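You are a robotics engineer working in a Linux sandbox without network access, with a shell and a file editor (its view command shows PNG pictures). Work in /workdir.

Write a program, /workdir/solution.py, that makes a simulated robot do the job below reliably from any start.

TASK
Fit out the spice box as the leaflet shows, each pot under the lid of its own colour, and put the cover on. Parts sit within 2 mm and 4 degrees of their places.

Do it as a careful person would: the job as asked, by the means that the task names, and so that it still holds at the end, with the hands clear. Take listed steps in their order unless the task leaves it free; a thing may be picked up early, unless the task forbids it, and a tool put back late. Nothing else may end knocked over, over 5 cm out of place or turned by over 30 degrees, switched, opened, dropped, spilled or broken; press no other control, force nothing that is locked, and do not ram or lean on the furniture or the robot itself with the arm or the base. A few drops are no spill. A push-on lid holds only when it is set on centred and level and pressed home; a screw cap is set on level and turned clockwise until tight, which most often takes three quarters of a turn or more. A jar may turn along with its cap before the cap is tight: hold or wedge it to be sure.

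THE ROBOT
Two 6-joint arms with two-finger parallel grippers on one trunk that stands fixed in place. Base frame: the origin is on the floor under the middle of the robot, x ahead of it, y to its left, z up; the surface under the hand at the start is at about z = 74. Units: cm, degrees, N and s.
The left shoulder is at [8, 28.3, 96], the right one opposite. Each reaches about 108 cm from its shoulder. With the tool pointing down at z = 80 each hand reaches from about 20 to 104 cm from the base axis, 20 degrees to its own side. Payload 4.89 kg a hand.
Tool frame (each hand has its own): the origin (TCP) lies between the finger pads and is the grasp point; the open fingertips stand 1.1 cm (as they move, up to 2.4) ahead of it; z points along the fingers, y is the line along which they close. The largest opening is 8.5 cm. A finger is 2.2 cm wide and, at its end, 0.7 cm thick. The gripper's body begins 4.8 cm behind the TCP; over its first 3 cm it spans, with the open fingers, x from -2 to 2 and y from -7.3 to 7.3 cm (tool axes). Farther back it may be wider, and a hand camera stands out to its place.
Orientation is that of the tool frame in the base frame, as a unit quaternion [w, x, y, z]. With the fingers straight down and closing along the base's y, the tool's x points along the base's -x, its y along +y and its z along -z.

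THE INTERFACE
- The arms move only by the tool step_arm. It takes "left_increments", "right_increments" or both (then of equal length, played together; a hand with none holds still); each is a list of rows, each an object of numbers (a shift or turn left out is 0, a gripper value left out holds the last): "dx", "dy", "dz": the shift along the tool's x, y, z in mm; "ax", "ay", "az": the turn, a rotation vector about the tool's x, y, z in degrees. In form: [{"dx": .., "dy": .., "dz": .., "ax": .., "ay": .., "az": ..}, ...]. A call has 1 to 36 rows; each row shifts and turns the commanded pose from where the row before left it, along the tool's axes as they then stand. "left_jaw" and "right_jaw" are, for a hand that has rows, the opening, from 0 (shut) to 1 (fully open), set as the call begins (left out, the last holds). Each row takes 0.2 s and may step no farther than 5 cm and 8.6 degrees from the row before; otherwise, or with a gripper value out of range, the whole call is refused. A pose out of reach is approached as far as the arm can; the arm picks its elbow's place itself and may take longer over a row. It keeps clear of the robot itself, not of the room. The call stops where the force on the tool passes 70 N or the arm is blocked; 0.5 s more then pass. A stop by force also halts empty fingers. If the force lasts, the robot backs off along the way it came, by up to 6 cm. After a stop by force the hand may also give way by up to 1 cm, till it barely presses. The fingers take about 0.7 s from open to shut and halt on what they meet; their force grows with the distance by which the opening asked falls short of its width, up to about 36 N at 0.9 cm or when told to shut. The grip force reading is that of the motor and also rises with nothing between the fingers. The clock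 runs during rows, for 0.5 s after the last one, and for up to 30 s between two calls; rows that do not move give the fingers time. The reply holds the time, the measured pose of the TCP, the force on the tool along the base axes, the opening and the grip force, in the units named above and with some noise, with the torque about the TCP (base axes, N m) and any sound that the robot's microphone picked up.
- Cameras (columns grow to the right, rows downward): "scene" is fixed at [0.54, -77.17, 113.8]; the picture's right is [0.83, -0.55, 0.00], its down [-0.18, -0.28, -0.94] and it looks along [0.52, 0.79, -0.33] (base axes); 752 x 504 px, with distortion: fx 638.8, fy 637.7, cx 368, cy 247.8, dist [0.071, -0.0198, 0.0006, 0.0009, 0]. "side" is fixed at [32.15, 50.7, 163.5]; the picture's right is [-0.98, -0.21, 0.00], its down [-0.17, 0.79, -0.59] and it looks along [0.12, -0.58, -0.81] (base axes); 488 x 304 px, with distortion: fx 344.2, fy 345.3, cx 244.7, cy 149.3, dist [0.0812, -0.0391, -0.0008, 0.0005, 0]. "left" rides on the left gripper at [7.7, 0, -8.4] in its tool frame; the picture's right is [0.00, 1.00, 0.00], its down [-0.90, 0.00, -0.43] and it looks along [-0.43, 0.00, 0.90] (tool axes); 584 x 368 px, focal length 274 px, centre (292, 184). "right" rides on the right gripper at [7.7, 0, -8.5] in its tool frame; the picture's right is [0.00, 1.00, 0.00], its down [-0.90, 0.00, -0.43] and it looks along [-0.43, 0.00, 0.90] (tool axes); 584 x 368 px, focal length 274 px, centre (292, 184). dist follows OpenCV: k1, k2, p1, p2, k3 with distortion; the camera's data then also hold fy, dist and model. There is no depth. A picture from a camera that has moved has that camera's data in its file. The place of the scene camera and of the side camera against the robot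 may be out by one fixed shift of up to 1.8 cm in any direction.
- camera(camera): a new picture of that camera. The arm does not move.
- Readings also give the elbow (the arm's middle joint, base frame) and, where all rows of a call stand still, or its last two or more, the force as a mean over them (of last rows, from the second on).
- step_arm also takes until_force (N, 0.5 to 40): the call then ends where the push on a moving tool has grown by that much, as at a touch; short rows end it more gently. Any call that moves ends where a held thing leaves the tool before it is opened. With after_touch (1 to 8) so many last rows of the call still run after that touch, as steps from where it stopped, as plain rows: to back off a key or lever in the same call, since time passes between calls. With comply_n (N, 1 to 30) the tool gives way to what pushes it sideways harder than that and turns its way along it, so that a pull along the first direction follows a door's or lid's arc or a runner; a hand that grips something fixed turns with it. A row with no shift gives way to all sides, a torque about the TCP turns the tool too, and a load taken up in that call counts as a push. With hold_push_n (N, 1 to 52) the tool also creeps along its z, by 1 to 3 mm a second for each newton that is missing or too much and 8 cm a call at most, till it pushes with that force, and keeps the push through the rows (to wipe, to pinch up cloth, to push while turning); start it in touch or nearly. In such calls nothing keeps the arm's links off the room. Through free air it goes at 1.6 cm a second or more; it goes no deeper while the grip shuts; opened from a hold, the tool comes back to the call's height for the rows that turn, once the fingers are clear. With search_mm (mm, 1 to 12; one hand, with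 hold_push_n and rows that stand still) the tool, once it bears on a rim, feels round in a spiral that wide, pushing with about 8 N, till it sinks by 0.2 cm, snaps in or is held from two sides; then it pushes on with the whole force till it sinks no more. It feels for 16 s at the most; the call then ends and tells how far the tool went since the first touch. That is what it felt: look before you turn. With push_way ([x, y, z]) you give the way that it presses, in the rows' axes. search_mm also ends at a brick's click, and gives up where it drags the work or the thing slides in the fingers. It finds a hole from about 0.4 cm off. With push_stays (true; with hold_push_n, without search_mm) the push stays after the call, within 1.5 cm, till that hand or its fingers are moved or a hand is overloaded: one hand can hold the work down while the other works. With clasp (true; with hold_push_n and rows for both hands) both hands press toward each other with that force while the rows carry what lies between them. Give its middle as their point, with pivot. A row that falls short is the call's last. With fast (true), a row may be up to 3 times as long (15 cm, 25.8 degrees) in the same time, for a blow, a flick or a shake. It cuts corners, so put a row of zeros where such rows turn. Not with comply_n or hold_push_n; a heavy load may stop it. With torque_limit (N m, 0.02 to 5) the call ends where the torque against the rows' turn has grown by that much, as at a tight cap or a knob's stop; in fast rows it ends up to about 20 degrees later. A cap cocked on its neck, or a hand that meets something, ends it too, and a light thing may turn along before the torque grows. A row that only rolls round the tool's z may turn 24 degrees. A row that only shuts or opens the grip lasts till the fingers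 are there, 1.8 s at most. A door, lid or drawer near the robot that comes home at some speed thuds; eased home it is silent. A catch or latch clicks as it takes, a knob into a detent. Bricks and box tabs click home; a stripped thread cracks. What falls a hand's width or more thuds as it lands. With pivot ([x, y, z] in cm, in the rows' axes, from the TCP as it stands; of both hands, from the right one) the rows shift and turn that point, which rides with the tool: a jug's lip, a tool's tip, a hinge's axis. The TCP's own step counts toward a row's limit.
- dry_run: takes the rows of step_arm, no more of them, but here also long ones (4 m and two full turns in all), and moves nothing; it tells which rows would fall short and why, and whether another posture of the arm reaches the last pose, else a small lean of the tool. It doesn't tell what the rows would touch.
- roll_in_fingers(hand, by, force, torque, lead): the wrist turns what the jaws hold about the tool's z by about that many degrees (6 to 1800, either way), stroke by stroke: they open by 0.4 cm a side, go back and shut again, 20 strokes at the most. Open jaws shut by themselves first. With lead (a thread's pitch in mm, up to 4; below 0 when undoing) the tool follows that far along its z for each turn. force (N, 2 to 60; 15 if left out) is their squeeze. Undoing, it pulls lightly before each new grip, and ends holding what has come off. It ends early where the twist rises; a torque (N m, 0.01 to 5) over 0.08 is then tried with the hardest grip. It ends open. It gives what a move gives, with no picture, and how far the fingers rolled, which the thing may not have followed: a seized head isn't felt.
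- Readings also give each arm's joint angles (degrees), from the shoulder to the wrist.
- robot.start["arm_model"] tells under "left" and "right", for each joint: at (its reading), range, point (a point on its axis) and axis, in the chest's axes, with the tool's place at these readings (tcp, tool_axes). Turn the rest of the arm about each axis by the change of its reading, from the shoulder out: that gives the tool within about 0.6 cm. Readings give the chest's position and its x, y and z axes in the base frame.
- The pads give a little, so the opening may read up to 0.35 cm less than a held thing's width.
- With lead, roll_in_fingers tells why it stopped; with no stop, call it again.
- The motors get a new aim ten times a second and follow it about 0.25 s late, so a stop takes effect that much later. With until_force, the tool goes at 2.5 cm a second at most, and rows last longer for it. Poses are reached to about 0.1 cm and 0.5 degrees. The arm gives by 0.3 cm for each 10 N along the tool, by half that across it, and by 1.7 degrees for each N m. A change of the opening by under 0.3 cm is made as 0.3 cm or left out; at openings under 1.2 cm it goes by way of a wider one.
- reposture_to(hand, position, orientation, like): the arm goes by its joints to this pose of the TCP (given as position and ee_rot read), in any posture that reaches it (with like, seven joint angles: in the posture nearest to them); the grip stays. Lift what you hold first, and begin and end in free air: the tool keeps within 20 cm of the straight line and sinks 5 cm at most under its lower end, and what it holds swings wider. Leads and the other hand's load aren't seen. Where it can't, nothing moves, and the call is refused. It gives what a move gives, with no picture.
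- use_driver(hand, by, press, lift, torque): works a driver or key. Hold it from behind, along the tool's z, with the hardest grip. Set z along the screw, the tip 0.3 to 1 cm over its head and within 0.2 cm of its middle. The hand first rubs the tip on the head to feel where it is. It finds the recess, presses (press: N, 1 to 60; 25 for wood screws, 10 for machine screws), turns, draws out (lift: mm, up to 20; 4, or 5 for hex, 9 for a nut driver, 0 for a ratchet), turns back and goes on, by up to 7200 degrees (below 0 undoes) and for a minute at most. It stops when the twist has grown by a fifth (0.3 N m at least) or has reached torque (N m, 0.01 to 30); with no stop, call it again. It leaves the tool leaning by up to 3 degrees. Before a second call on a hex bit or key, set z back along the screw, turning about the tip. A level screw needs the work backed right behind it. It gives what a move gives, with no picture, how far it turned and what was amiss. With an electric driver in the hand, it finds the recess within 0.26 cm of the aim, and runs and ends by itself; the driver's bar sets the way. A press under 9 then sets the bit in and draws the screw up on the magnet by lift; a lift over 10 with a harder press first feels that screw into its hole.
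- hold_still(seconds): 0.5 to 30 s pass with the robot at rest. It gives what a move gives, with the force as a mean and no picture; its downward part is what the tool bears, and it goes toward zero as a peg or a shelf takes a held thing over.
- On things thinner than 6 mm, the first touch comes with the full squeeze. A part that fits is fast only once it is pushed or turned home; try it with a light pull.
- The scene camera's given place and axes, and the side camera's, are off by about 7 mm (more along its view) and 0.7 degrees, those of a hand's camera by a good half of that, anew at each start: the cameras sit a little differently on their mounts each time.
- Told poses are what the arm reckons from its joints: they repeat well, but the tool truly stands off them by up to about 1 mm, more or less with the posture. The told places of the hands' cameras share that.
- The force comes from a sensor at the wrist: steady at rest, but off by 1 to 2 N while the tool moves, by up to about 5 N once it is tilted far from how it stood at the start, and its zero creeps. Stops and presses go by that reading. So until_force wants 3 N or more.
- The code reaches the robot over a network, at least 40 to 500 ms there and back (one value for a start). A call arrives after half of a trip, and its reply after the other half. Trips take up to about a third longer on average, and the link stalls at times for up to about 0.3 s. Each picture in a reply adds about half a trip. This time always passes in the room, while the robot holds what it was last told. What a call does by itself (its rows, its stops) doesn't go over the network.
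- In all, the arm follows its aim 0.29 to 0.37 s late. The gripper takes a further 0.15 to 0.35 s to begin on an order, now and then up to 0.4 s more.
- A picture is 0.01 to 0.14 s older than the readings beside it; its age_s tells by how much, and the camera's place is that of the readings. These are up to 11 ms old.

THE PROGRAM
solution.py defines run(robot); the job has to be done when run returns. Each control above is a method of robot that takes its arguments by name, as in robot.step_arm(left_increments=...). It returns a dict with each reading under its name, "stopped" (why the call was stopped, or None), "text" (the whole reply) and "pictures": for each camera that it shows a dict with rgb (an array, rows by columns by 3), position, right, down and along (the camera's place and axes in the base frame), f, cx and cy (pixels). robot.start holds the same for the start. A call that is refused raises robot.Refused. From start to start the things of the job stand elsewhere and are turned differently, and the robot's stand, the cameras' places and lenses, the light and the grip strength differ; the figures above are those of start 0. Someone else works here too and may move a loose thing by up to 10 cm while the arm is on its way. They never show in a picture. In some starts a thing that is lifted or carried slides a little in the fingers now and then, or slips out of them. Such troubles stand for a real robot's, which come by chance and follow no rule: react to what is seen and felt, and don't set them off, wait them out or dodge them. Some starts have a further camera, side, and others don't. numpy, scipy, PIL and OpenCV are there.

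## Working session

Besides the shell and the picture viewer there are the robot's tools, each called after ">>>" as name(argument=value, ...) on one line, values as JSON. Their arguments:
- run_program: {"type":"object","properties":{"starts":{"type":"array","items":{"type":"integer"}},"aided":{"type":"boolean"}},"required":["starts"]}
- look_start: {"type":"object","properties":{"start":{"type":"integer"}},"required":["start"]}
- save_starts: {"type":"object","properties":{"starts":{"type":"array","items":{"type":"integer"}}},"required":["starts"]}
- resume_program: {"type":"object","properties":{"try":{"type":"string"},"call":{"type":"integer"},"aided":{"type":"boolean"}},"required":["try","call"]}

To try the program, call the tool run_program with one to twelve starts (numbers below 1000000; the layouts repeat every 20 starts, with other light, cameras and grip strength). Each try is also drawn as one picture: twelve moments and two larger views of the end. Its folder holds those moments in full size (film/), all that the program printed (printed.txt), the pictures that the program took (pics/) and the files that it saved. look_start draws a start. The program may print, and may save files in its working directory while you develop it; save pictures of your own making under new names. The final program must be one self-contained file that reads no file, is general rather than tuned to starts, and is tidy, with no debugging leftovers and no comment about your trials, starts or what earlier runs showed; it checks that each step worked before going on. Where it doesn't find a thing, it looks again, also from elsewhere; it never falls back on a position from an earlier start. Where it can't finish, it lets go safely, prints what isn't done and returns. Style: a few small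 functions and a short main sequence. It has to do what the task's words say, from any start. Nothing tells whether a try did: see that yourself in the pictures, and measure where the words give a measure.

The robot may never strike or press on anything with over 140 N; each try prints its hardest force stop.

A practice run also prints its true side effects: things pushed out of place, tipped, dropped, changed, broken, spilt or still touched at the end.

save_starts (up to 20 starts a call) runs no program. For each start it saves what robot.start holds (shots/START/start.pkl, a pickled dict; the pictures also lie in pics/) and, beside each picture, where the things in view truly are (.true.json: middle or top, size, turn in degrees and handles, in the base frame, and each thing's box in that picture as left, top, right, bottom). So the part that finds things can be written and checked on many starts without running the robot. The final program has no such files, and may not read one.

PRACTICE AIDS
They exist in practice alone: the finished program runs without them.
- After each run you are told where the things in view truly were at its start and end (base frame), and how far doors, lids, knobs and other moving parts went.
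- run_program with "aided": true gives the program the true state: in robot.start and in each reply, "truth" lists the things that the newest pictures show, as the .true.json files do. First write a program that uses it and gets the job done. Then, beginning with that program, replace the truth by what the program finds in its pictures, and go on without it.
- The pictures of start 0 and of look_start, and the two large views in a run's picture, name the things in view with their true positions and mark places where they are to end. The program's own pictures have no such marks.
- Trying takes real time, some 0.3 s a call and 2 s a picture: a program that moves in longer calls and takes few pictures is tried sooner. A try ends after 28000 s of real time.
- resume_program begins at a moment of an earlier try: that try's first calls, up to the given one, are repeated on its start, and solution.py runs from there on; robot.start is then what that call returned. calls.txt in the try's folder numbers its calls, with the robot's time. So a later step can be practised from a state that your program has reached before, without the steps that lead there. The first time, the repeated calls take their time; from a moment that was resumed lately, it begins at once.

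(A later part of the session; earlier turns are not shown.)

View /workdir/pics/scenes0.png

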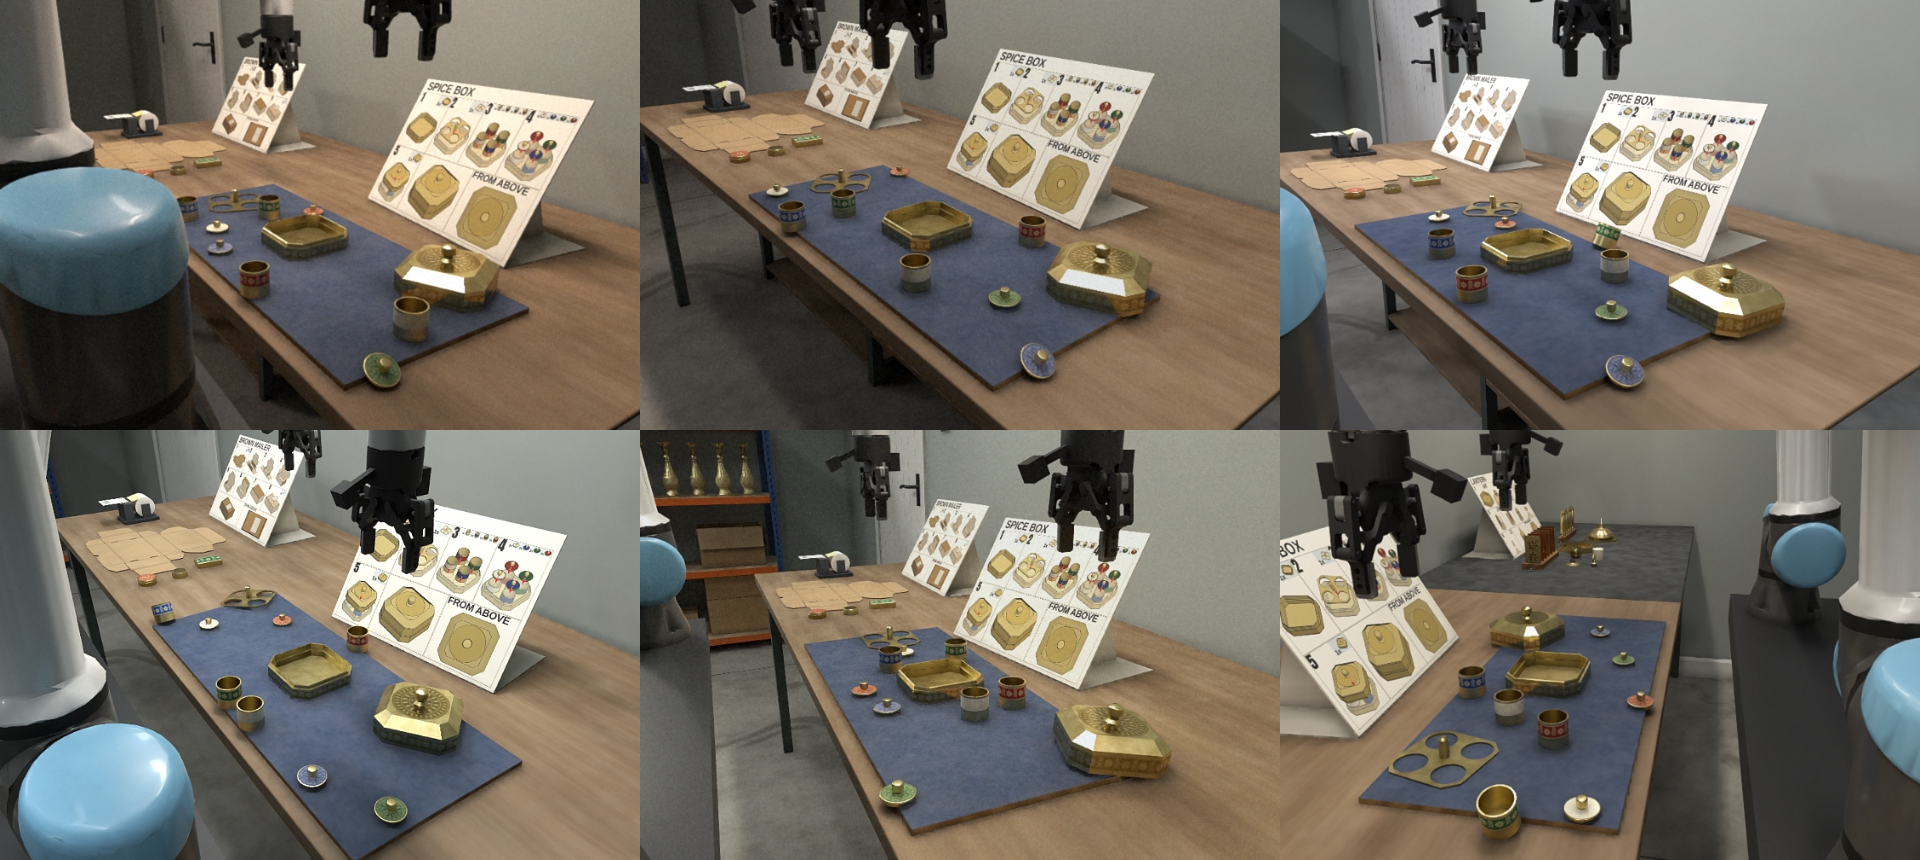

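View /workdir/pics/leaf0.png

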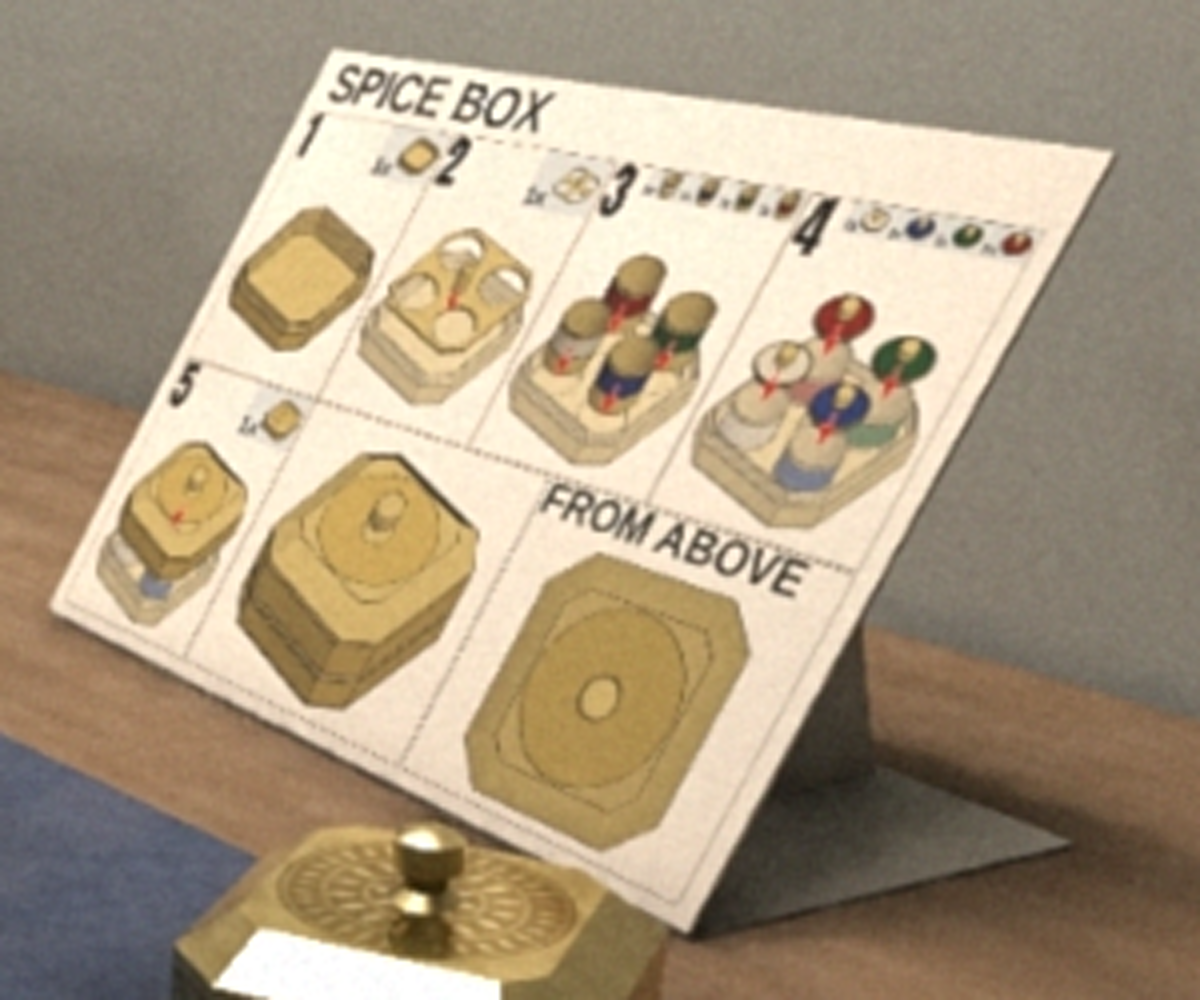

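```bash
cd /workdir; cat > summ.py <<'E'
import json,glob,pickle
for s in range(7,20):
    th={}
    for f in glob.glob(f'shots/{s}/pics/*.true.json'):
        for t in json.load(open(f))['things']: th[t['name']]=t
    d=pickle.load(open(f'shots/{s}/start.pkl','rb'))
    print('==',s,d['left_position'],d['right_position'],list(d['pictures']))
    out=[]
    for n in sorted(th):
        t=th[n]
        if 'size' not in t: print(t); continue
        if any(k in n for k in('paperw','case')): continue
        out.append(f"{n.replace('spice ','').replace('box ','')} {t['centre']} y{t['yaw']:.0f}"+(f" TILT{t['tilt']}" if t['tilt'] else ''))
    print('; '.join(out))
E
python3 summ.py
```

```text
== 7 [69.04, 36.22, 99.06] [61.87, -24.17, 103.67] ['scene', 'right', 'left', 'side']
{'name': 'brown mailer right inner wall', 'centre': [73.0, 70.3, 74.1], 'handles': [[73.0, 68.3, 74.1]], 'moves': 'turns', 'axis': [-1.0, 0.0, 0.0], 'pivot': [73.0, 73.2, 74.1], 'now': 0.0, 'shut_open': [90.0, 0.0], 'box': [527, 112, 584, 193]}
blue felt board [76.5, 0.0, 74.4] y-90; blue pot lid [59.9, -19.9, 75.8] y62 TILT29; blue pot [61.1, -5.0, 77.0] y56; green pot lid [62.8, -35.2, 76.0] y-74; green pot [92.0, 26.8, 77.0] y120; red pot lid [92.0, 16.9, 76.0] y-24; red pot [61.3, -27.9, 77.0] y-51; base [78.5, 0.0, 76.4] y-90; cover [83.0, -32.8, 78.4] y30; well plate [76.8, 34.9, 76.5] y-9; white pot lid [83.0, 11.7, 76.0] y-9; white pot [79.9, -15.0, 77.0] y164
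== 8 [53.27, 17.31, 105.98] [60.96, -23.99, 102.17] ['scene', 'right', 'left', 'side']
blue felt board [46.5, 0.0, 74.4] y-90; blue pot lid [43.4, -36.6, 76.0] y77; blue pot [31.1, 16.0, 77.0] y-77; green pot lid [31.5, -33.2, 76.0] y0; green pot [44.9, -18.3, 77.0] y86; red pot lid [31.5, 27.5, 76.0] y156; red pot [29.6, -18.8, 76.8] y66 TILT27; base [48.5, 0.0, 76.4] y-90; cover [58.9, -21.3, 78.4] y73; leaflet [83.6, -1.2, 87.3] y-91; well plate [49.3, 36.5, 76.5] y-17; white pot lid [35.1, 3.4, 76.0] y-151; white pot [61.7, 4.7, 77.0] y-165
== 9 [66.75, 38.02, 109.76] [64.2, -29.63, 101.56] ['scene', 'right', 'left', 'side']
blue felt board [51.5, -5.0, 74.4] y-90; blue pot lid [42.1, -0.8, 76.0] y-39; blue pot [39.6, -13.4, 77.0] y-102; green pot lid [36.7, -41.2, 76.0] y134; green pot [53.7, 6.5, 77.0] y110; red pot lid [54.1, 26.6, 76.0] y107; red pot [65.6, -18.4, 77.0] y81; base [53.5, -5.0, 76.4] y-90; cover [55.0, -36.9, 78.4] y19; leaflet [84.6, -16.0, 87.3] y-105; well plate [65.2, 28.5, 76.5] y-167; white pot lid [37.1, 9.0, 76.0] y-163; white pot [63.4, 6.4, 77.0] y25
== 10 [46.69, 38.55, 100.59] [60.57, -12.65, 99.93] ['scene', 'right', 'left', 'side']
blue felt board [46.5, 0.0, 74.4] y-90; blue pot lid [31.1, -2.4, 76.0] y156; blue pot [51.2, 19.8, 77.0] y176; green pot lid [59.9, -8.7, 76.0] y141; green pot [32.5, 4.8, 77.0] y139; red pot lid [60.9, 7.9, 76.0] y91; red pot [39.7, 20.6, 77.0] y152; base [48.5, 0.0, 76.4] y-90; cover [54.9, -30.9, 78.4] y-55; leaflet [81.2, 12.5, 87.3] y-75; well plate [53.8, 31.3, 76.5] y-14; white pot lid [37.4, 33.6, 76.0] y96; white pot [39.0, -29.3, 77.0] y56
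== 11 [52.07, 55.35, 109.62] [55.73, -5.91, 109.45] ['scene', 'right', 'left', 'side']
blue felt board [46.5, 10.0, 74.4] y-90; blue pot lid [29.9, -26.0, 75.8] y-135 TILT31; blue pot [44.1, 26.8, 77.0] y-38; green pot lid [43.1, -0.7, 76.0] y97; green pot [58.6, 21.5, 77.0] y59; red pot lid [31.6, 20.6, 76.0] y-77; red pot [61.7, 13.7, 77.0] y-94; base [48.5, 10.0, 76.4] y-90; cover [49.2, -15.5, 78.4] y16; leaflet [79.4, 11.7, 87.3] y-90; well plate [59.8, 37.4, 76.5] y116; white pot lid [36.6, 46.5, 76.0] y-67; white pot [36.1, 0.1, 77.0] y-22
== 12 [58.02, 38.52, 105.65] [55.44, -8.27, 104.97] ['scene', 'right', 'left', 'side']
blue felt board [56.5, 10.0, 74.4] y-90; blue pot lid [69.8, -0.6, 76.0] y-38; blue pot [41.4, 6.5, 77.0] y1; green pot lid [55.5, -16.5, 76.0] y-14; green pot [43.5, 37.3, 77.0] y-173; red pot lid [57.4, 39.5, 76.0] y-48; red pot [48.4, -15.3, 77.0] y-180; base [58.5, 10.0, 76.4] y-90; cover [69.2, -23.2, 78.2] y14 TILT5; leaflet [90.4, 9.4, 87.3] y-97; well plate [71.5, 40.1, 76.5] y-102; white pot lid [41.4, 22.4, 76.0] y-75; white pot [42.6, 14.4, 77.0] y58
== 13 [65.77, 46.85, 99.9] [55.34, -8.91, 106.34] ['scene', 'right', 'left', 'side']
{'name': 'brown mailer right inner wall', 'centre': [73.0, 70.3, 74.1], 'handles': [[73.0, 68.3, 74.1]], 'moves': 'turns', 'axis': [-1.0, 0.0, 0.0], 'pivot': [73.0, 73.2, 74.1], 'now': 0.0, 'shut_open': [90.0, 0.0], 'box': [438, 133, 504, 208]}
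{'name': 'brown mailer right wall top', 'centre': [73.0, 73.5, 74.1], 'moves': 'turns', 'axis': [-1.0, 0.0, 0.0], 'pivot': [73.0, 73.9, 74.1], 'now': 0.0, 'shut_open': [90.0, 0.0], 'box': [478, 133, 509, 208]}
blue felt board [76.5, 0.0, 74.4] y-90; blue pot lid [67.0, -1.4, 76.0] y-154; blue pot [59.5, 7.6, 76.7] y49 TILT24; green pot lid [65.8, -37.6, 75.8] y111 TILT28; green pot [74.2, 21.7, 77.0] y80; red pot lid [60.9, 24.1, 76.0] y145; red pot [61.5, 16.8, 77.0] y-65; base [78.5, 0.0, 76.4] y-90; cover [82.7, -30.8, 78.4] y104; well plate [82.5, 37.5, 76.5] y-118 TILT7; white pot lid [67.0, 39.0, 75.2] y-145 TILT5; white pot [60.7, -29.0, 77.0] y132
== 14 [55.76, 31.39, 107.49] [54.96, -11.01, 103.31] ['scene', 'right', 'left', 'side']
blue felt board [56.5, 5.0, 74.4] y-90; blue pot lid [44.3, -2.0, 76.0] y-48; blue pot [52.6, 28.6, 77.0] y133; green pot lid [46.1, -32.6, 75.8] y49 TILT28; green pot [42.0, 27.6, 77.0] y-21; red pot lid [51.8, 43.6, 75.6] y149 TILT17; red pot [40.7, 11.3, 77.0] y65; base [58.5, 5.0, 76.4] y-90; cover [60.4, -31.5, 78.4] y-6; leaflet [87.7, 2.5, 87.3] y-83; well plate [70.7, 35.8, 76.5] y69; white pot lid [66.6, 22.3, 76.0] y-166; white pot [67.2, -18.1, 77.0] y60
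== 15 [61.73, 28.61, 105.09] [62.67, -13.89, 99.21] ['scene', 'right', 'left', 'side']
blue felt board [66.5, 0.0, 74.4] y-90; blue pot lid [50.9, -34.1, 76.0] y-87; blue pot [51.8, -0.7, 77.0] y14; green pot lid [79.3, -9.4, 76.0] y-4; green pot [56.0, 6.3, 77.0] y166; red pot lid [57.8, 38.6, 75.6] y-58 TILT17; red pot [50.7, -10.8, 77.0] y-83; base [68.5, 0.0, 76.4] y-90; cover [69.8, -35.9, 78.4] y-85; leaflet [97.7, 5.4, 87.3] y-93; well plate [75.6, 30.6, 76.5] y77; white pot lid [78.6, 15.3, 76.0] y-56; white pot [67.9, -19.4, 77.0] y67
== 16 [52.39, 19.92, 105.5] [55.62, -26.86, 106.58] ['scene', 'right', 'left', 'side']
blue felt board [56.5, -5.0, 74.4] y-90; blue pot lid [64.7, -20.9, 76.0] y133; blue pot [44.3, 33.0, 76.7] y-8 TILT24; green pot lid [42.2, -14.8, 76.0] y-161; green pot [39.5, -5.2, 76.8] y136 TILT25; red pot lid [67.6, 7.2, 76.0] y-135; red pot [50.1, -27.7, 77.0] y-75; base [58.5, -5.0, 76.4] y-90; cover [59.4, -41.4, 78.4] y-17; leaflet [89.8, -14.3, 87.3] y-76; well plate [66.7, 26.7, 76.5] y35; white pot lid [52.0, 20.5, 76.0] y-95; white pot [58.9, 8.9, 77.0] y118
== 17 [59.24, 16.14, 103.62] [56.2, -32.54, 106.63] ['scene', 'right', 'left', 'side']
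blue felt board [71.5, -5.0, 74.4] y-90; blue pot lid [64.4, -37.0, 76.0] y156; blue pot [61.9, 0.8, 77.0] y-107; green pot lid [83.5, -20.7, 76.0] y-74; green pot [61.3, 15.2, 77.0] y105; red pot lid [60.4, -15.0, 76.0] y-37; red pot [57.5, -7.9, 77.0] y174; base [73.5, -5.0, 76.4] y-90; cover [79.9, -34.6, 78.4] y-171; well plate [75.1, 28.9, 76.5] y103; white pot lid [56.5, 32.9, 75.7] y164 TILT23; white pot [69.2, 9.8, 77.0] y-119
== 18 [59.35, 42.44, 106.1] [54.6, -12.72, 103.04] ['scene', 'right', 'left', 'side']
blue felt board [51.5, 10.0, 74.4] y-90; blue pot lid [35.8, -27.9, 75.7] y109 TILT23; blue pot [58.0, 20.8, 77.0] y17; green pot lid [44.7, -21.7, 76.0] y126; green pot [36.3, 25.8, 77.0] y-144; red pot lid [42.1, 12.5, 76.0] y-107; red pot [43.7, -13.4, 77.0] y-95; base [53.5, 10.0, 76.4] y-90; cover [59.2, -20.1, 78.4] y112; leaflet [86.9, 0.1, 87.3] y-110; well plate [63.6, 39.3, 76.5] y-101; white pot lid [51.4, 43.9, 76.0] y76; white pot [44.7, 26.7, 77.0] y14
== 19 [50.42, 24.54, 107.03] [62.93, -22.52, 101.28] ['scene', 'right', 'left', 'side']
blue felt board [51.5, -5.0, 74.4] y-90; blue pot lid [67.1, -18.3, 76.0] y-76; blue pot [56.6, 33.7, 76.6] y166 TILT17; green pot lid [39.0, -31.1, 76.0] y133; green pot [64.0, 7.3, 77.0] y90; red pot lid [45.6, 18.2, 76.0] y-142; red pot [42.8, -23.7, 77.0] y-87; base [53.5, -5.0, 76.4] y-90; cover [61.5, -37.9, 78.4] y78; leaflet [84.5, -17.8, 87.3] y-84; well plate [62.2, 20.8, 76.5] y150; white pot lid [54.5, 7.3, 76.0] y154; white pot [37.9, 10.4, 77.0] y165
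```

View /workdir/pics/scenes6.png

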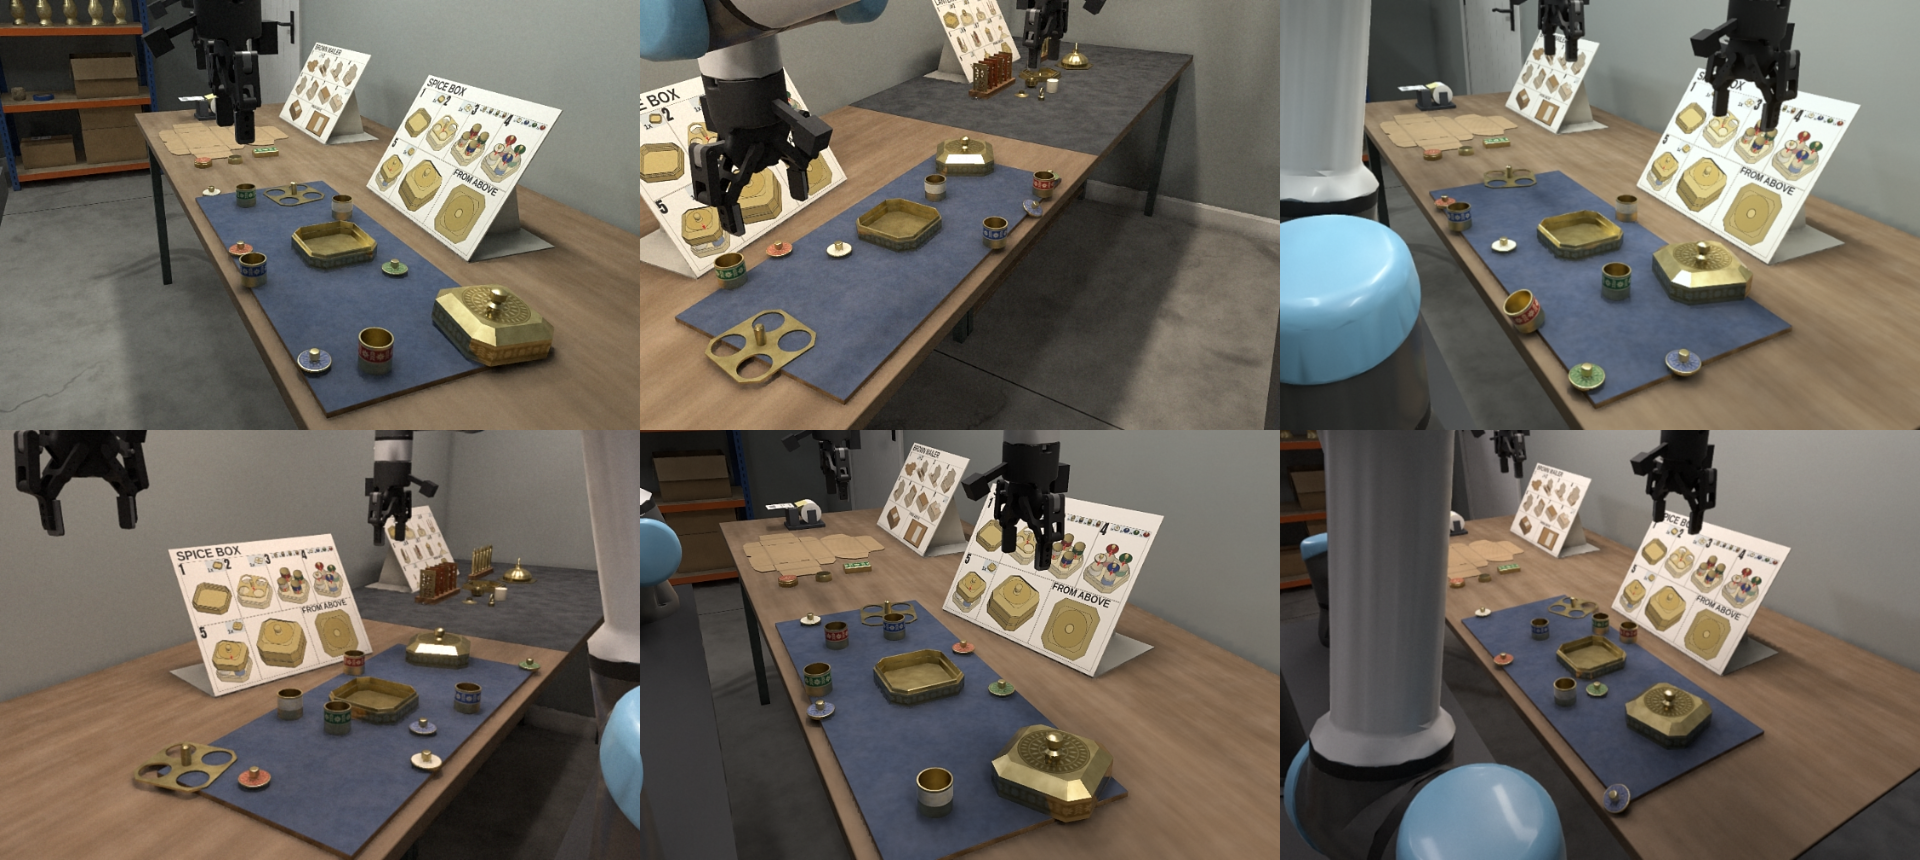

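View /workdir/pics/scenes12.png

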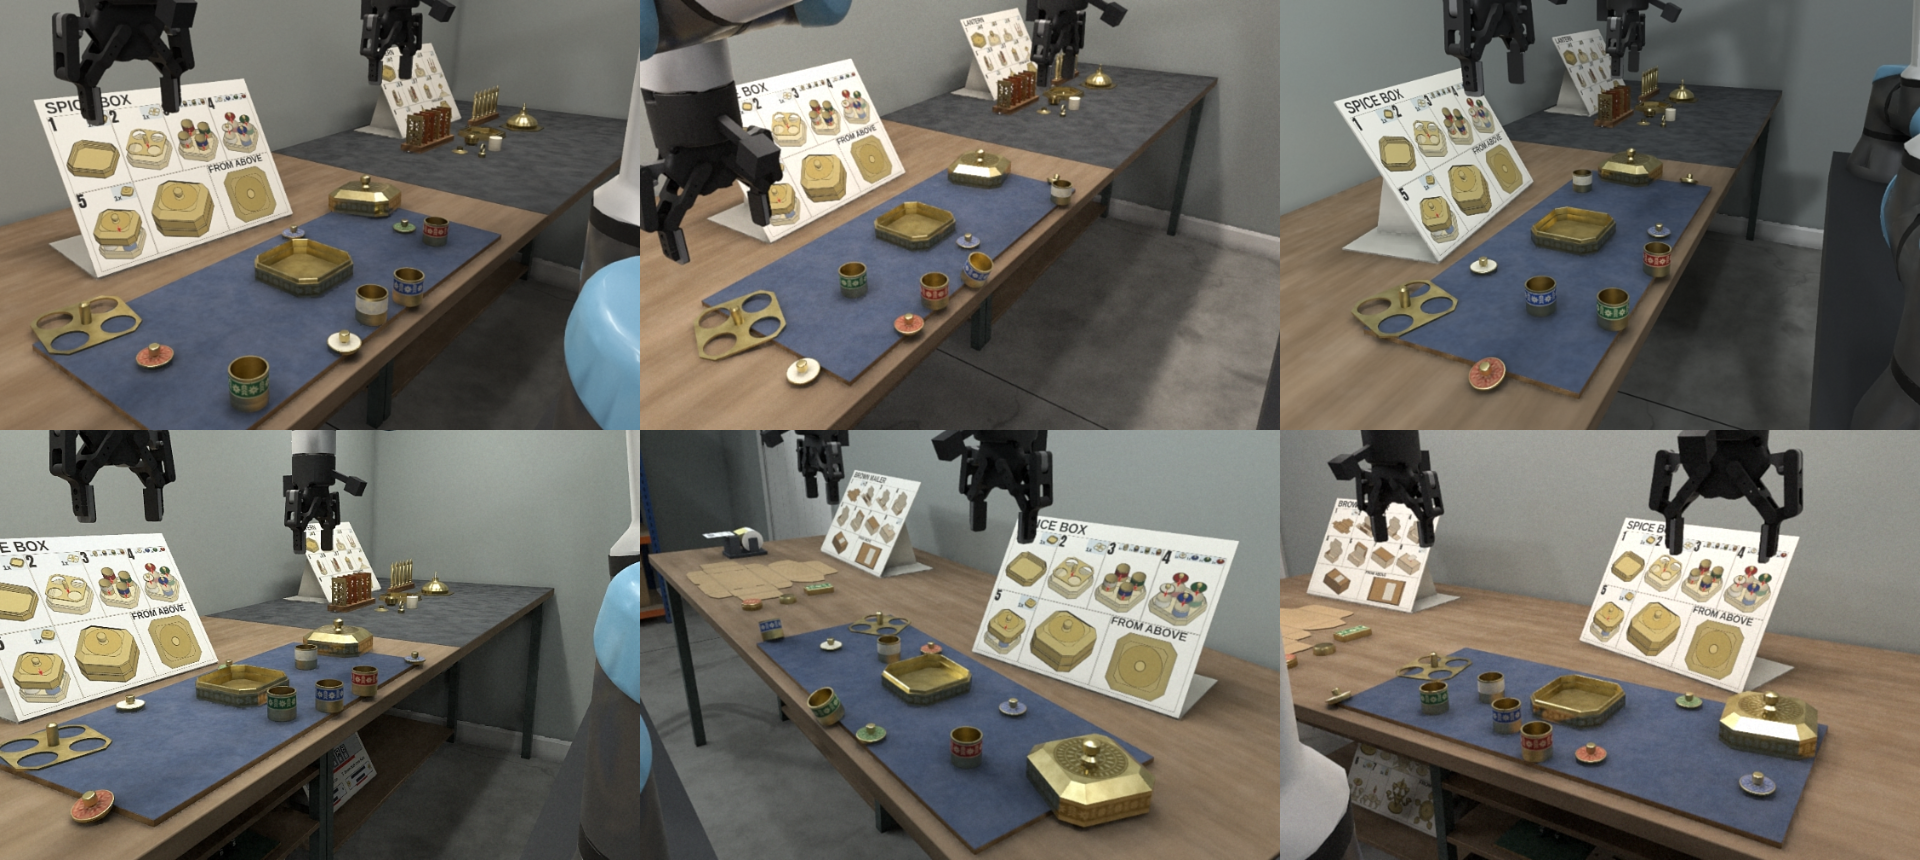

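>>> look_start(start=3)

```text
time_s: 0.0
left_position: [70.34, 32.03, 104.19]
left_ee_rot: [0.0, 0.0, 1.0, 0.0]
left_wrist_force: [0.0, 0.0, 0.0]
left_torque: [0.0, 0.0, 0.0]
left_width: 8.51
left_gripper_force: 0.1
left_joint angles: [-3.1, 20.9, 0.0, 79.8, 100.8, 90.0, -3.1]
left_elbow: [21.21, 42.08, 135.71]
right_position: [52.27, -20.24, 103.04]
right_ee_rot: [0.0, 0.0, 1.0, 0.0]
right_wrist_force: [0.0, 0.0, 0.0]
right_torque: [0.0, 0.0, 0.0]
right_width: 8.51
right_gripper_force: 0.0
right_joint angles: [10.0, 2.4, 0.0, 104.2, 106.6, 90.0, 10.0]
right_elbow: [7.71, -40.99, 138.49]
chest position: [-0.0, -0.01, 96.0]
chest axes: [[1.0, 0.0, 0.0], [0.0, 1.0, 0.0], [0.0, 0.0, 1.0]]
pictures: runs/002_start3/pics/000_scene.png, runs/002_start3/pics/000_right.png, runs/002_start3/pics/000_left.png, runs/002_start3/pics/000_side.png
```

View /workdir/runs/002_start3/pics/000_scene.png

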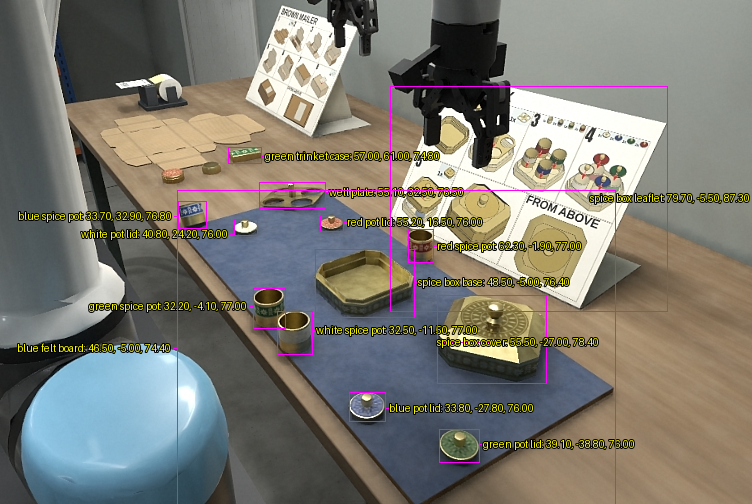

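```bash
cd /workdir; ls -R runs | head -30; python3 -c "
import cv2,numpy as np
ims=[np.hstack([cv2.imread(f'shots/{s}/pics/000_{c}.png') for c in ('right','left')]) for s in (2,3,5,10)]
cv2.imwrite('pics/h.png',np.vstack(ims))
import pickle
for s in range(20):
    d=pickle.load(open(f'shots/{s}/start.pkl','rb'))
    print(s,[(c,p['position'].round(0).tolist(),round(p['f'])) for c,p in d['pictures'].items() if c in('scene','side')])
"
```

```text
runs:
002_start3

runs/002_start3:
pics

runs/002_start3/pics:
000_left.json
000_left.png
000_right.json
000_right.png
000_scene.json
000_scene.png
000_side.json
000_side.png
0 [('scene', [1.0, -77.0, 114.0], 639), ('side', [32.0, 51.0, 164.0], 344)]
1 [('scene', [16.0, -73.0, 117.0], 673), ('side', [8.0, -126.0, 184.0], 408)]
2 [('scene', [5.0, -74.0, 111.0], 673), ('side', [4.0, 73.0, 137.0], 390)]
3 [('scene', [3.0, -76.0, 130.0], 616), ('side', [88.0, -89.0, 172.0], 408)]
4 [('scene', [18.0, -84.0, 113.0], 670), ('side', [14.0, 81.0, 138.0], 408)]
5 [('scene', [23.0, 80.0, 117.0], 673), ('side', [30.0, -74.0, 146.0], 408)]
6 [('scene', [35.0, -86.0, 120.0], 641), ('side', [7.0, 90.0, 158.0], 408)]
7 [('scene', [24.0, 72.0, 128.0], 658), ('side', [100.0, -72.0, 141.0], 302)]
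8 [('scene', [6.0, -78.0, 120.0], 638), ('side', [11.0, 73.0, 142.0], 336)]
9 [('scene', [8.0, 77.0, 115.0], 673), ('side', [13.0, -72.0, 146.0], 408)]
10 [('scene', [18.0, -81.0, 124.0], 673), ('side', [83.0, 44.0, 158.0], 341)]
11 [('scene', [2.0, -65.0, 130.0], 542), ('side', [87.0, 41.0, 167.0], 354)]
12 [('scene', [5.0, 76.0, 117.0], 672), ('side', [5.0, -49.0, 137.0], 408)]
13 [('scene', [19.0, 73.0, 127.0], 643), ('side', [34.0, -70.0, 137.0], 331)]
14 [('scene', [19.0, 86.0, 119.0], 626), ('side', [103.0, 18.0, 166.0], 344)]
15 [('scene', [10.0, 76.0, 106.0], 673), ('side', [112.0, -13.0, 164.0], 357)]
16 [('scene', [8.0, -81.0, 121.0], 673), ('side', [9.0, 25.0, 167.0], 326)]
17 [('scene', [-0.0, -50.0, 117.0], 673), ('side', [68.0, 97.0, 163.0], 408)]
18 [('scene', [22.0, 85.0, 127.0], 610), ('side', [100.0, 1.0, 163.0], 336)]
19 [('scene', [13.0, 80.0, 107.0], 673), ('side', [1.0, -72.0, 138.0], 408)]
```

View /workdir/pics/h.png

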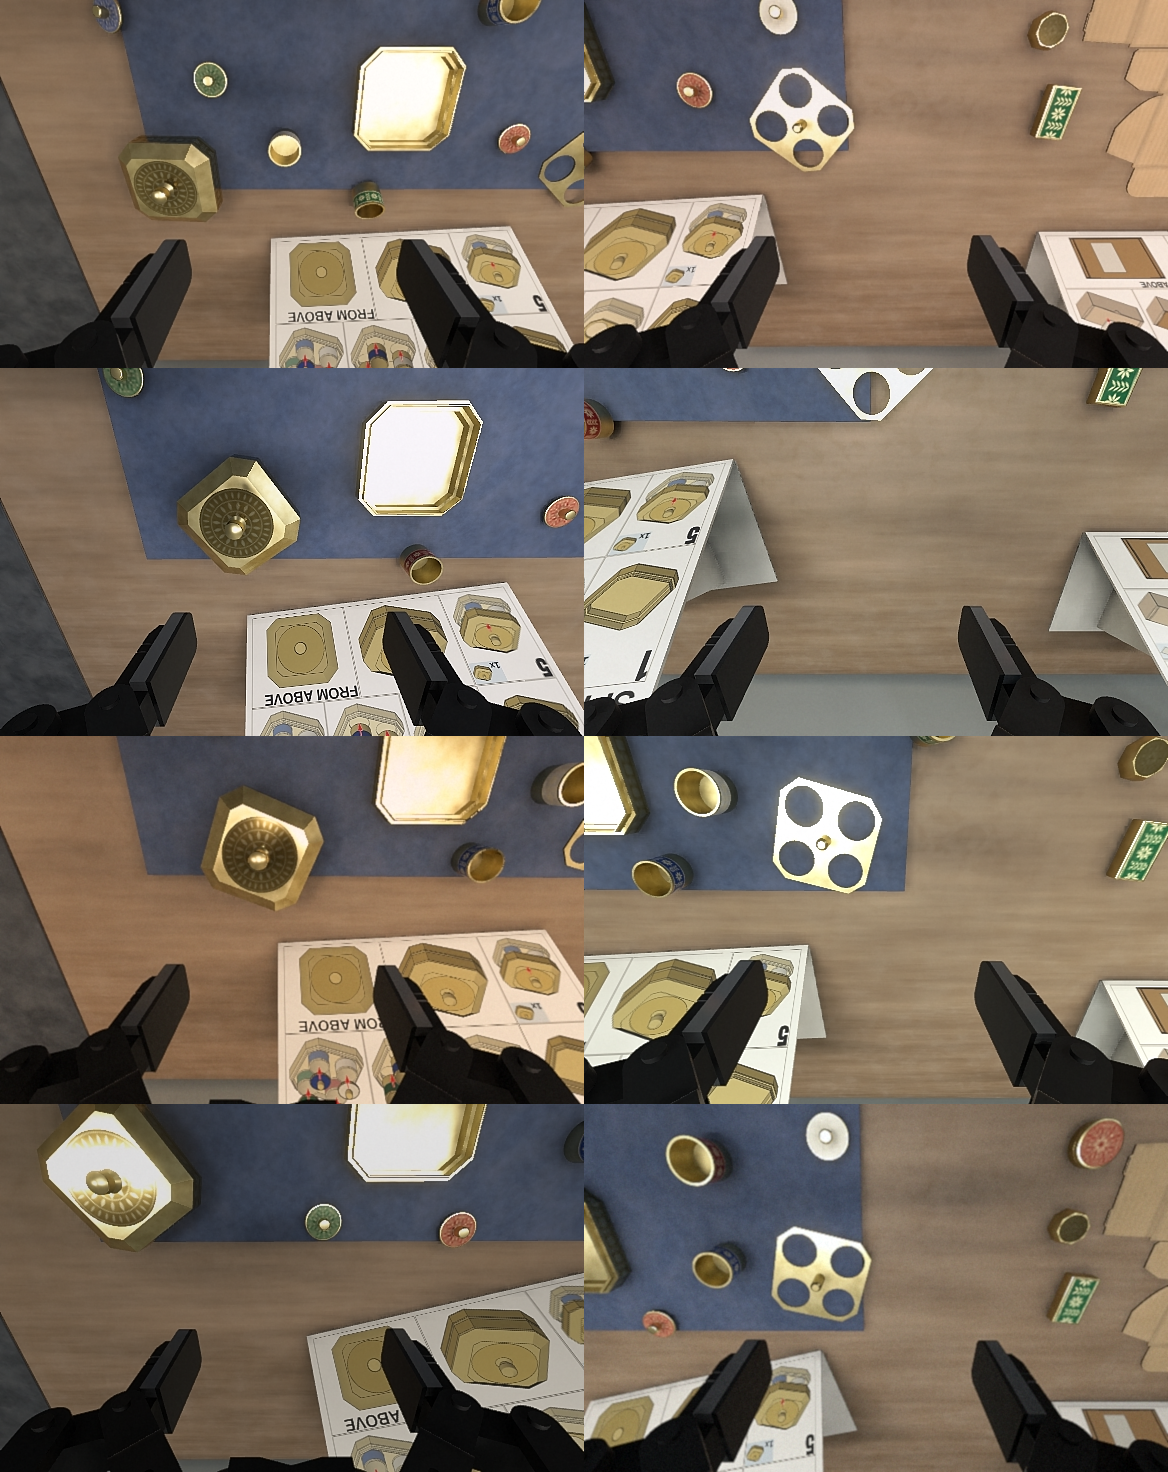

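```bash
mkdir -p /workdir/dev && cd /workdir && cat > dev/explore1.py <<'E'
import numpy as np, pickle, cv2, time
from scipy.spatial.transform import Rotation as Rot
DOWN=np.diag([-1.,1,-1])
def pose(R,p):
    T=np.eye(4);T[:3,:3]=R;T[:3,3]=p;return T
def rz(a): return Rot.from_euler('z',a,degrees=True).as_matrix()
def ry(a): return Rot.from_euler('y',a,degrees=True).as_matrix()
def rx(a): return Rot.from_euler('x',a,degrees=True).as_matrix()
class R:
    def __init__(s,robot): s.r=robot; s.last=robot.start; s.log=[]
    def tcp(s,h):
        w,x,y,z=s.last[h+'_ee_rot']; return pose(Rot.from_quat([x,y,z,w]).as_matrix(),s.last[h+'_position'])
    def rows(s,A,B):
        rv=Rot.from_matrix(A[:3,:3].T@B[:3,:3]).as_rotvec(degrees=True); d=B[:3,3]-A[:3,3]
        n=int(max(1,np.ceil(np.linalg.norm(d)/4),np.ceil(np.linalg.norm(rv)/8)))
        out=[]
        for i in range(n):
            Ri=A[:3,:3]@Rot.from_rotvec(rv*i/n,degrees=True).as_matrix()
            out.append(dict(zip(('dx','dy','dz','ax','ay','az'),map(float,[*(Ri.T@d*10/n),*(rv/n)]))))
        return out
    def move(s,h,T,**k):
        t=time.time()
        s.last=s.r.step_arm(**{h+'_increments':s.rows(s.tcp(h),T)},**k)
        E=np.linalg.inv(T)@s.tcp(h)
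        print('move',h,T[:3,3].round(1),'err',E[:3,3].round(2),Rot.from_matrix(E[:3,:3]).as_rotvec(degrees=True).round(2),s.last['stopped'],list(s.last['pictures']),s.last['time_s'],round(time.time()-t,1))
    def snap(s,h,tag):
        t=time.time()
        r=s.r.camera(camera=h); print('cam',round(time.time()-t,1),[k for k in r]) if len(s.log)==0 else None
        s.log.append((tag,h,r))
CAM=np.array([7.7,0,-8.45])
def lookpose(target,dist,yaw,pitch):
    Rm=rz(yaw)@ry(pitch)@DOWN
    along=Rm@np.array([-.43,0,.903])
    return pose(Rm,np.array(target)-dist*along-Rm@CAM)
def run(robot):
    r=R(robot)
    th={t['name']:t for t in robot.start['truth']} if isinstance(robot.start['truth'],list) else robot.start['truth']
    print(type(robot.start['truth']),list(th))
    print([a for a in dir(robot) if not a.startswith('_')])
    r.move('left',pose(DOWN,[50,45,105]))
    print(r.last['text'])
    b=np.array(th['spice box base']['centre'])
    r.move('right',lookpose(b,40,0,25),right_jaw=0); r.snap('right','survey')
    print(r.log[-1][2]['text'])
    for n in ['spice box base','spice box cover','red spice pot','blue pot lid']:
        c=np.array(th[n]['centre'])
        for d,yaw,p in ((22,0,25),(22,0,0),(22,45,-10)):
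            T=lookpose(c,d,yaw,p)
            up=T.copy(); up[2,3]=max(r.tcp('right')[2,3],T[2,3]); r.move('right',up,right_jaw=1)
            r.move('right',T); r.snap('right',n)
    r.move('right',pose(DOWN,[50,-30,110]))
    L=np.array(th['spice box leaflet']['centre'])
    for dy in (-12,6):
        r.move('right',lookpose(L+[0,dy,5],25,0,-25)); r.snap('right','leaflet')
    r.move('right',pose(DOWN,[50,-40,110]))
    for n in ['well plate']:
        c=np.array(th[n]['centre'])
        for d,yaw,p in ((22,0,25),(22,0,0),(22,45,-10)):
            r.move('left',lookpose(c,d,yaw,p)); r.snap('left',n)
    pickle.dump(r.log,open('log.pkl','wb'))
E
cp dev/explore1.py solution.py
```

```text
(no output)
```

>>> run_program(starts=[0], aided=true)

```text
start 0: the program ran to its end; ended at 75 s after 51 calls; force stops 0; side effects: none; picture: runs/003_start0/film.png
truly, at the start (base frame, cm): well plate middle [47.9, 28.1, 76.5], turned 160.0 degrees; red spice pot middle [32.2, -12.1, 77.0], turned 114.0 degrees; red pot lid middle [58.3, 12.3, 76.0], turned 66.0 degrees; green spice pot middle [49.8, 15.8, 77.0], turned 125.0 degrees; green pot lid middle [35.3, -37.8, 75.7], turned -21.0 degrees; blue spice pot middle [35.4, 24.2, 77.0], turned -95.0 degrees; blue pot lid middle [34.1, 4.9, 76.0], turned 162.0 degrees; white spice pot middle [43.7, -33.2, 77.0], turned 135.0 degrees; white pot lid middle [37.6, 14.3, 76.0], turned -46.0 degrees; spice box cover middle [57.2, -26.3, 78.4], turned -63.0 degrees; green trinket case middle [57.0, 66.0, 74.8], turned -96.0 degrees; spice box base middle [48.5, 0.0, 76.4], turned -90.0 degrees; brass paperweight middle [47.0, 62.5, 74.8], turned 100.0 degrees; blue felt board middle [46.5, 0.0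, 74.4], turned -90.0 degrees; spice box leaflet middle [82.9, -6.0, 87.3], turned -96.0 degrees; red pill case middle [38.0, 62.5, 74.9], turned 90.0 degrees
truly, at the end (base frame, cm): well plate middle [47.9, 28.1, 76.5], turned 160.0 degrees; red spice pot middle [32.2, -12.1, 77.0], turned 114.0 degrees; red pot lid middle [58.3, 12.3, 76.0], turned 66.0 degrees; green spice pot middle [49.8, 15.8, 77.0], turned 125.0 degrees; green pot lid middle [35.3, -37.8, 75.7], turned -21.0 degrees; blue spice pot middle [35.4, 24.2, 77.0], turned -95.0 degrees; blue pot lid middle [34.1, 4.9, 76.0], turned 162.0 degrees; white spice pot middle [43.7, -33.2, 77.0], turned 135.0 degrees; white pot lid middle [37.6, 14.3, 76.0], turned -46.0 degrees; spice box cover middle [57.2, -26.3, 78.4], turned -63.0 degrees; spice box base middle [48.5, 0.0, 76.4], turned -90.0 degrees; blue felt board middle [46.5, 0.0, 74.4], turned -90.0 degrees; brass paperweight middle [47.0, 62.5, 74.8], turned 100.0 degrees; red pill case middle [38.0, 62.5, 74.9], turned 90.0 degrees; green trinket case middle [57.0, 66.0, 74.8], turned -96.0 degrees
truly, parts that move: brown mailer right inner wall turns from 90 (shut) to 0 (open) degrees: 0 at the start, 0 to 0 on the way, 0 at the end; brown mailer right wall top turns from 90 (shut) to 0 (open) degrees: 0 at the start, 0 to 0 on the way, 0 at the end; brown mailer right outer wall turns from 90 (shut) to 0 (open) degrees: -0 at the start, -0 to -0 on the way, -0 at the end
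6.7  0.  87.8] err [-0.03  0.04  0.02] [-0.11 -0.11 -0.11] None [] 12.2 0.9
move right [45.9 -2.6 87.8] err [ 0.03  0.04 -0.08] [0.02 0.08 0.05] None [] 15.0 2.3
move right [45.9 -2.6 87.3] err [-0.03  0.07 -0.01] [-0.11  0.13  0.27] None [] 16.2 1.2
move right [ 60.4 -26.3  89.5] err [ 0.03 -0.05 -0.07] [-0.22 -0.4  -0.05] None [] 19.6 2.5
move right [ 60.4 -26.3  89.5] err [-0.04 -0.02  0.01] [ 0.09 -0.04  0.14] None [] 20.9 1.7
move right [ 55.4 -26.3  89.8] err [-0.02  0.02 -0.03] [ 0.11  0.   -0.23] None [] 23.3 1.7
move right [ 55.4 -26.3  89.8] err [-0.01  0.05 -0.02] [ 0.11  0.11 -0.23] None [] 24.6 1.1
move right [ 54.6 -28.9  89.8] err [ 0.08 -0.03  0.02] [-0.16 -0.01  0.43] None [] 27.4 2.7
move right [ 54.6 -28.9  89.3] err [-0.05  0.08  0.01] [ 0.2  -0.1  -0.12] None [] 28.6 1.2
move right [ 35.4 -12.1  89.3] err [ 0.07 -0.08  0.01] [0.09 0.18 0.14] None [] 31.9 2.5
move right [ 35.4 -12.1  88.1] err [-0.02  0.03 -0.07] [-0.14  0.29  0.09] None [] 33.1 1.6
move right [ 30.4 -12.1  88.4] err [-0.02 -0.05  0.05] [ 0.   -0.34 -0.11] None [] 35.6 1.7
move right [ 30.4 -12.1  88.4] err [-0.01 -0.05  0.05] [ 0.   -0.23 -0.11] None [] 36.8 1.1
move right [ 29.6 -14.7  88.4] err [-0.09  0.01 -0.01] [-0.35  0.04 -0.07] None [] 39.7 2.8
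move right [ 29.6 -14.7  87.9] err [ 0.02  0.08 -0.03] [ 0.23  0.15 -0.01] None [] 41.0 1.3
move right [37.3  4.9 88. ] err [-0.02  0.01  0.  ] [-0.05  0.29  0.22] None [] 44.3 2.5
move right [37.3  4.9 87.1] err [-0.01 -0.05 -0.  ] [ 0.3  -0.04 -0.29] None [] 45.5 2.0
move right [32.3  4.9 87.4] err [-0.12  0.04 -0.09] [-0.34 -0.11  0.46] None [] 48.0 1.9
move right [32.3  4.9 87.4] err [0.09 0.   0.05] [-0.34  0.   -0.11] None [] 49.2 1.1
move right [31.5  2.3 87.4] err [ 0.06 -0.06 -0.  ] [ 0.21  0.16 -0.22] None [] 52.0 2.7
move right [31.5  2.3 86.9] err [-0.05  0.08 -0.01] [0.4  0.36 0.02] None [] 53.3 1.3
move right [ 50. -30. 110.] err [-0.01 -0.21  0.29] [-0.57  0.    0.  ] None [] 57.2 3.1
move right [ 74.2 -18.  103.8] err [ 0.05 -0.04  0.07] [0.05 0.51 0.22] None [] 59.6 2.9
move right [ 74.2   0.  103.8] err [0.07 0.07 0.04] [ 0.22 -0.07 -0.05] None [] 62.3 2.1
move right [ 50. -40. 110.] err [-0.15 -0.14  0.25] [-0.46 -0.69 -0.23] None [] 66.3 3.6
move left [51.1 28.1 87.6] err [-0.18  0.04 -0.04] [-0.11 -0.18 -0.02] None [] 68.9 2.6
move left [46.1 28.1 87.9] err [ 0.04  0.04 -0.03] [ 0.11 -0.23 -0.23] None [] 71.4 2.1
move left [45.3 25.5 87.4] err [-0.03 -0.05  0.01] [ 0.1   0.12 -0.21] None [] 74.3 2.3
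```

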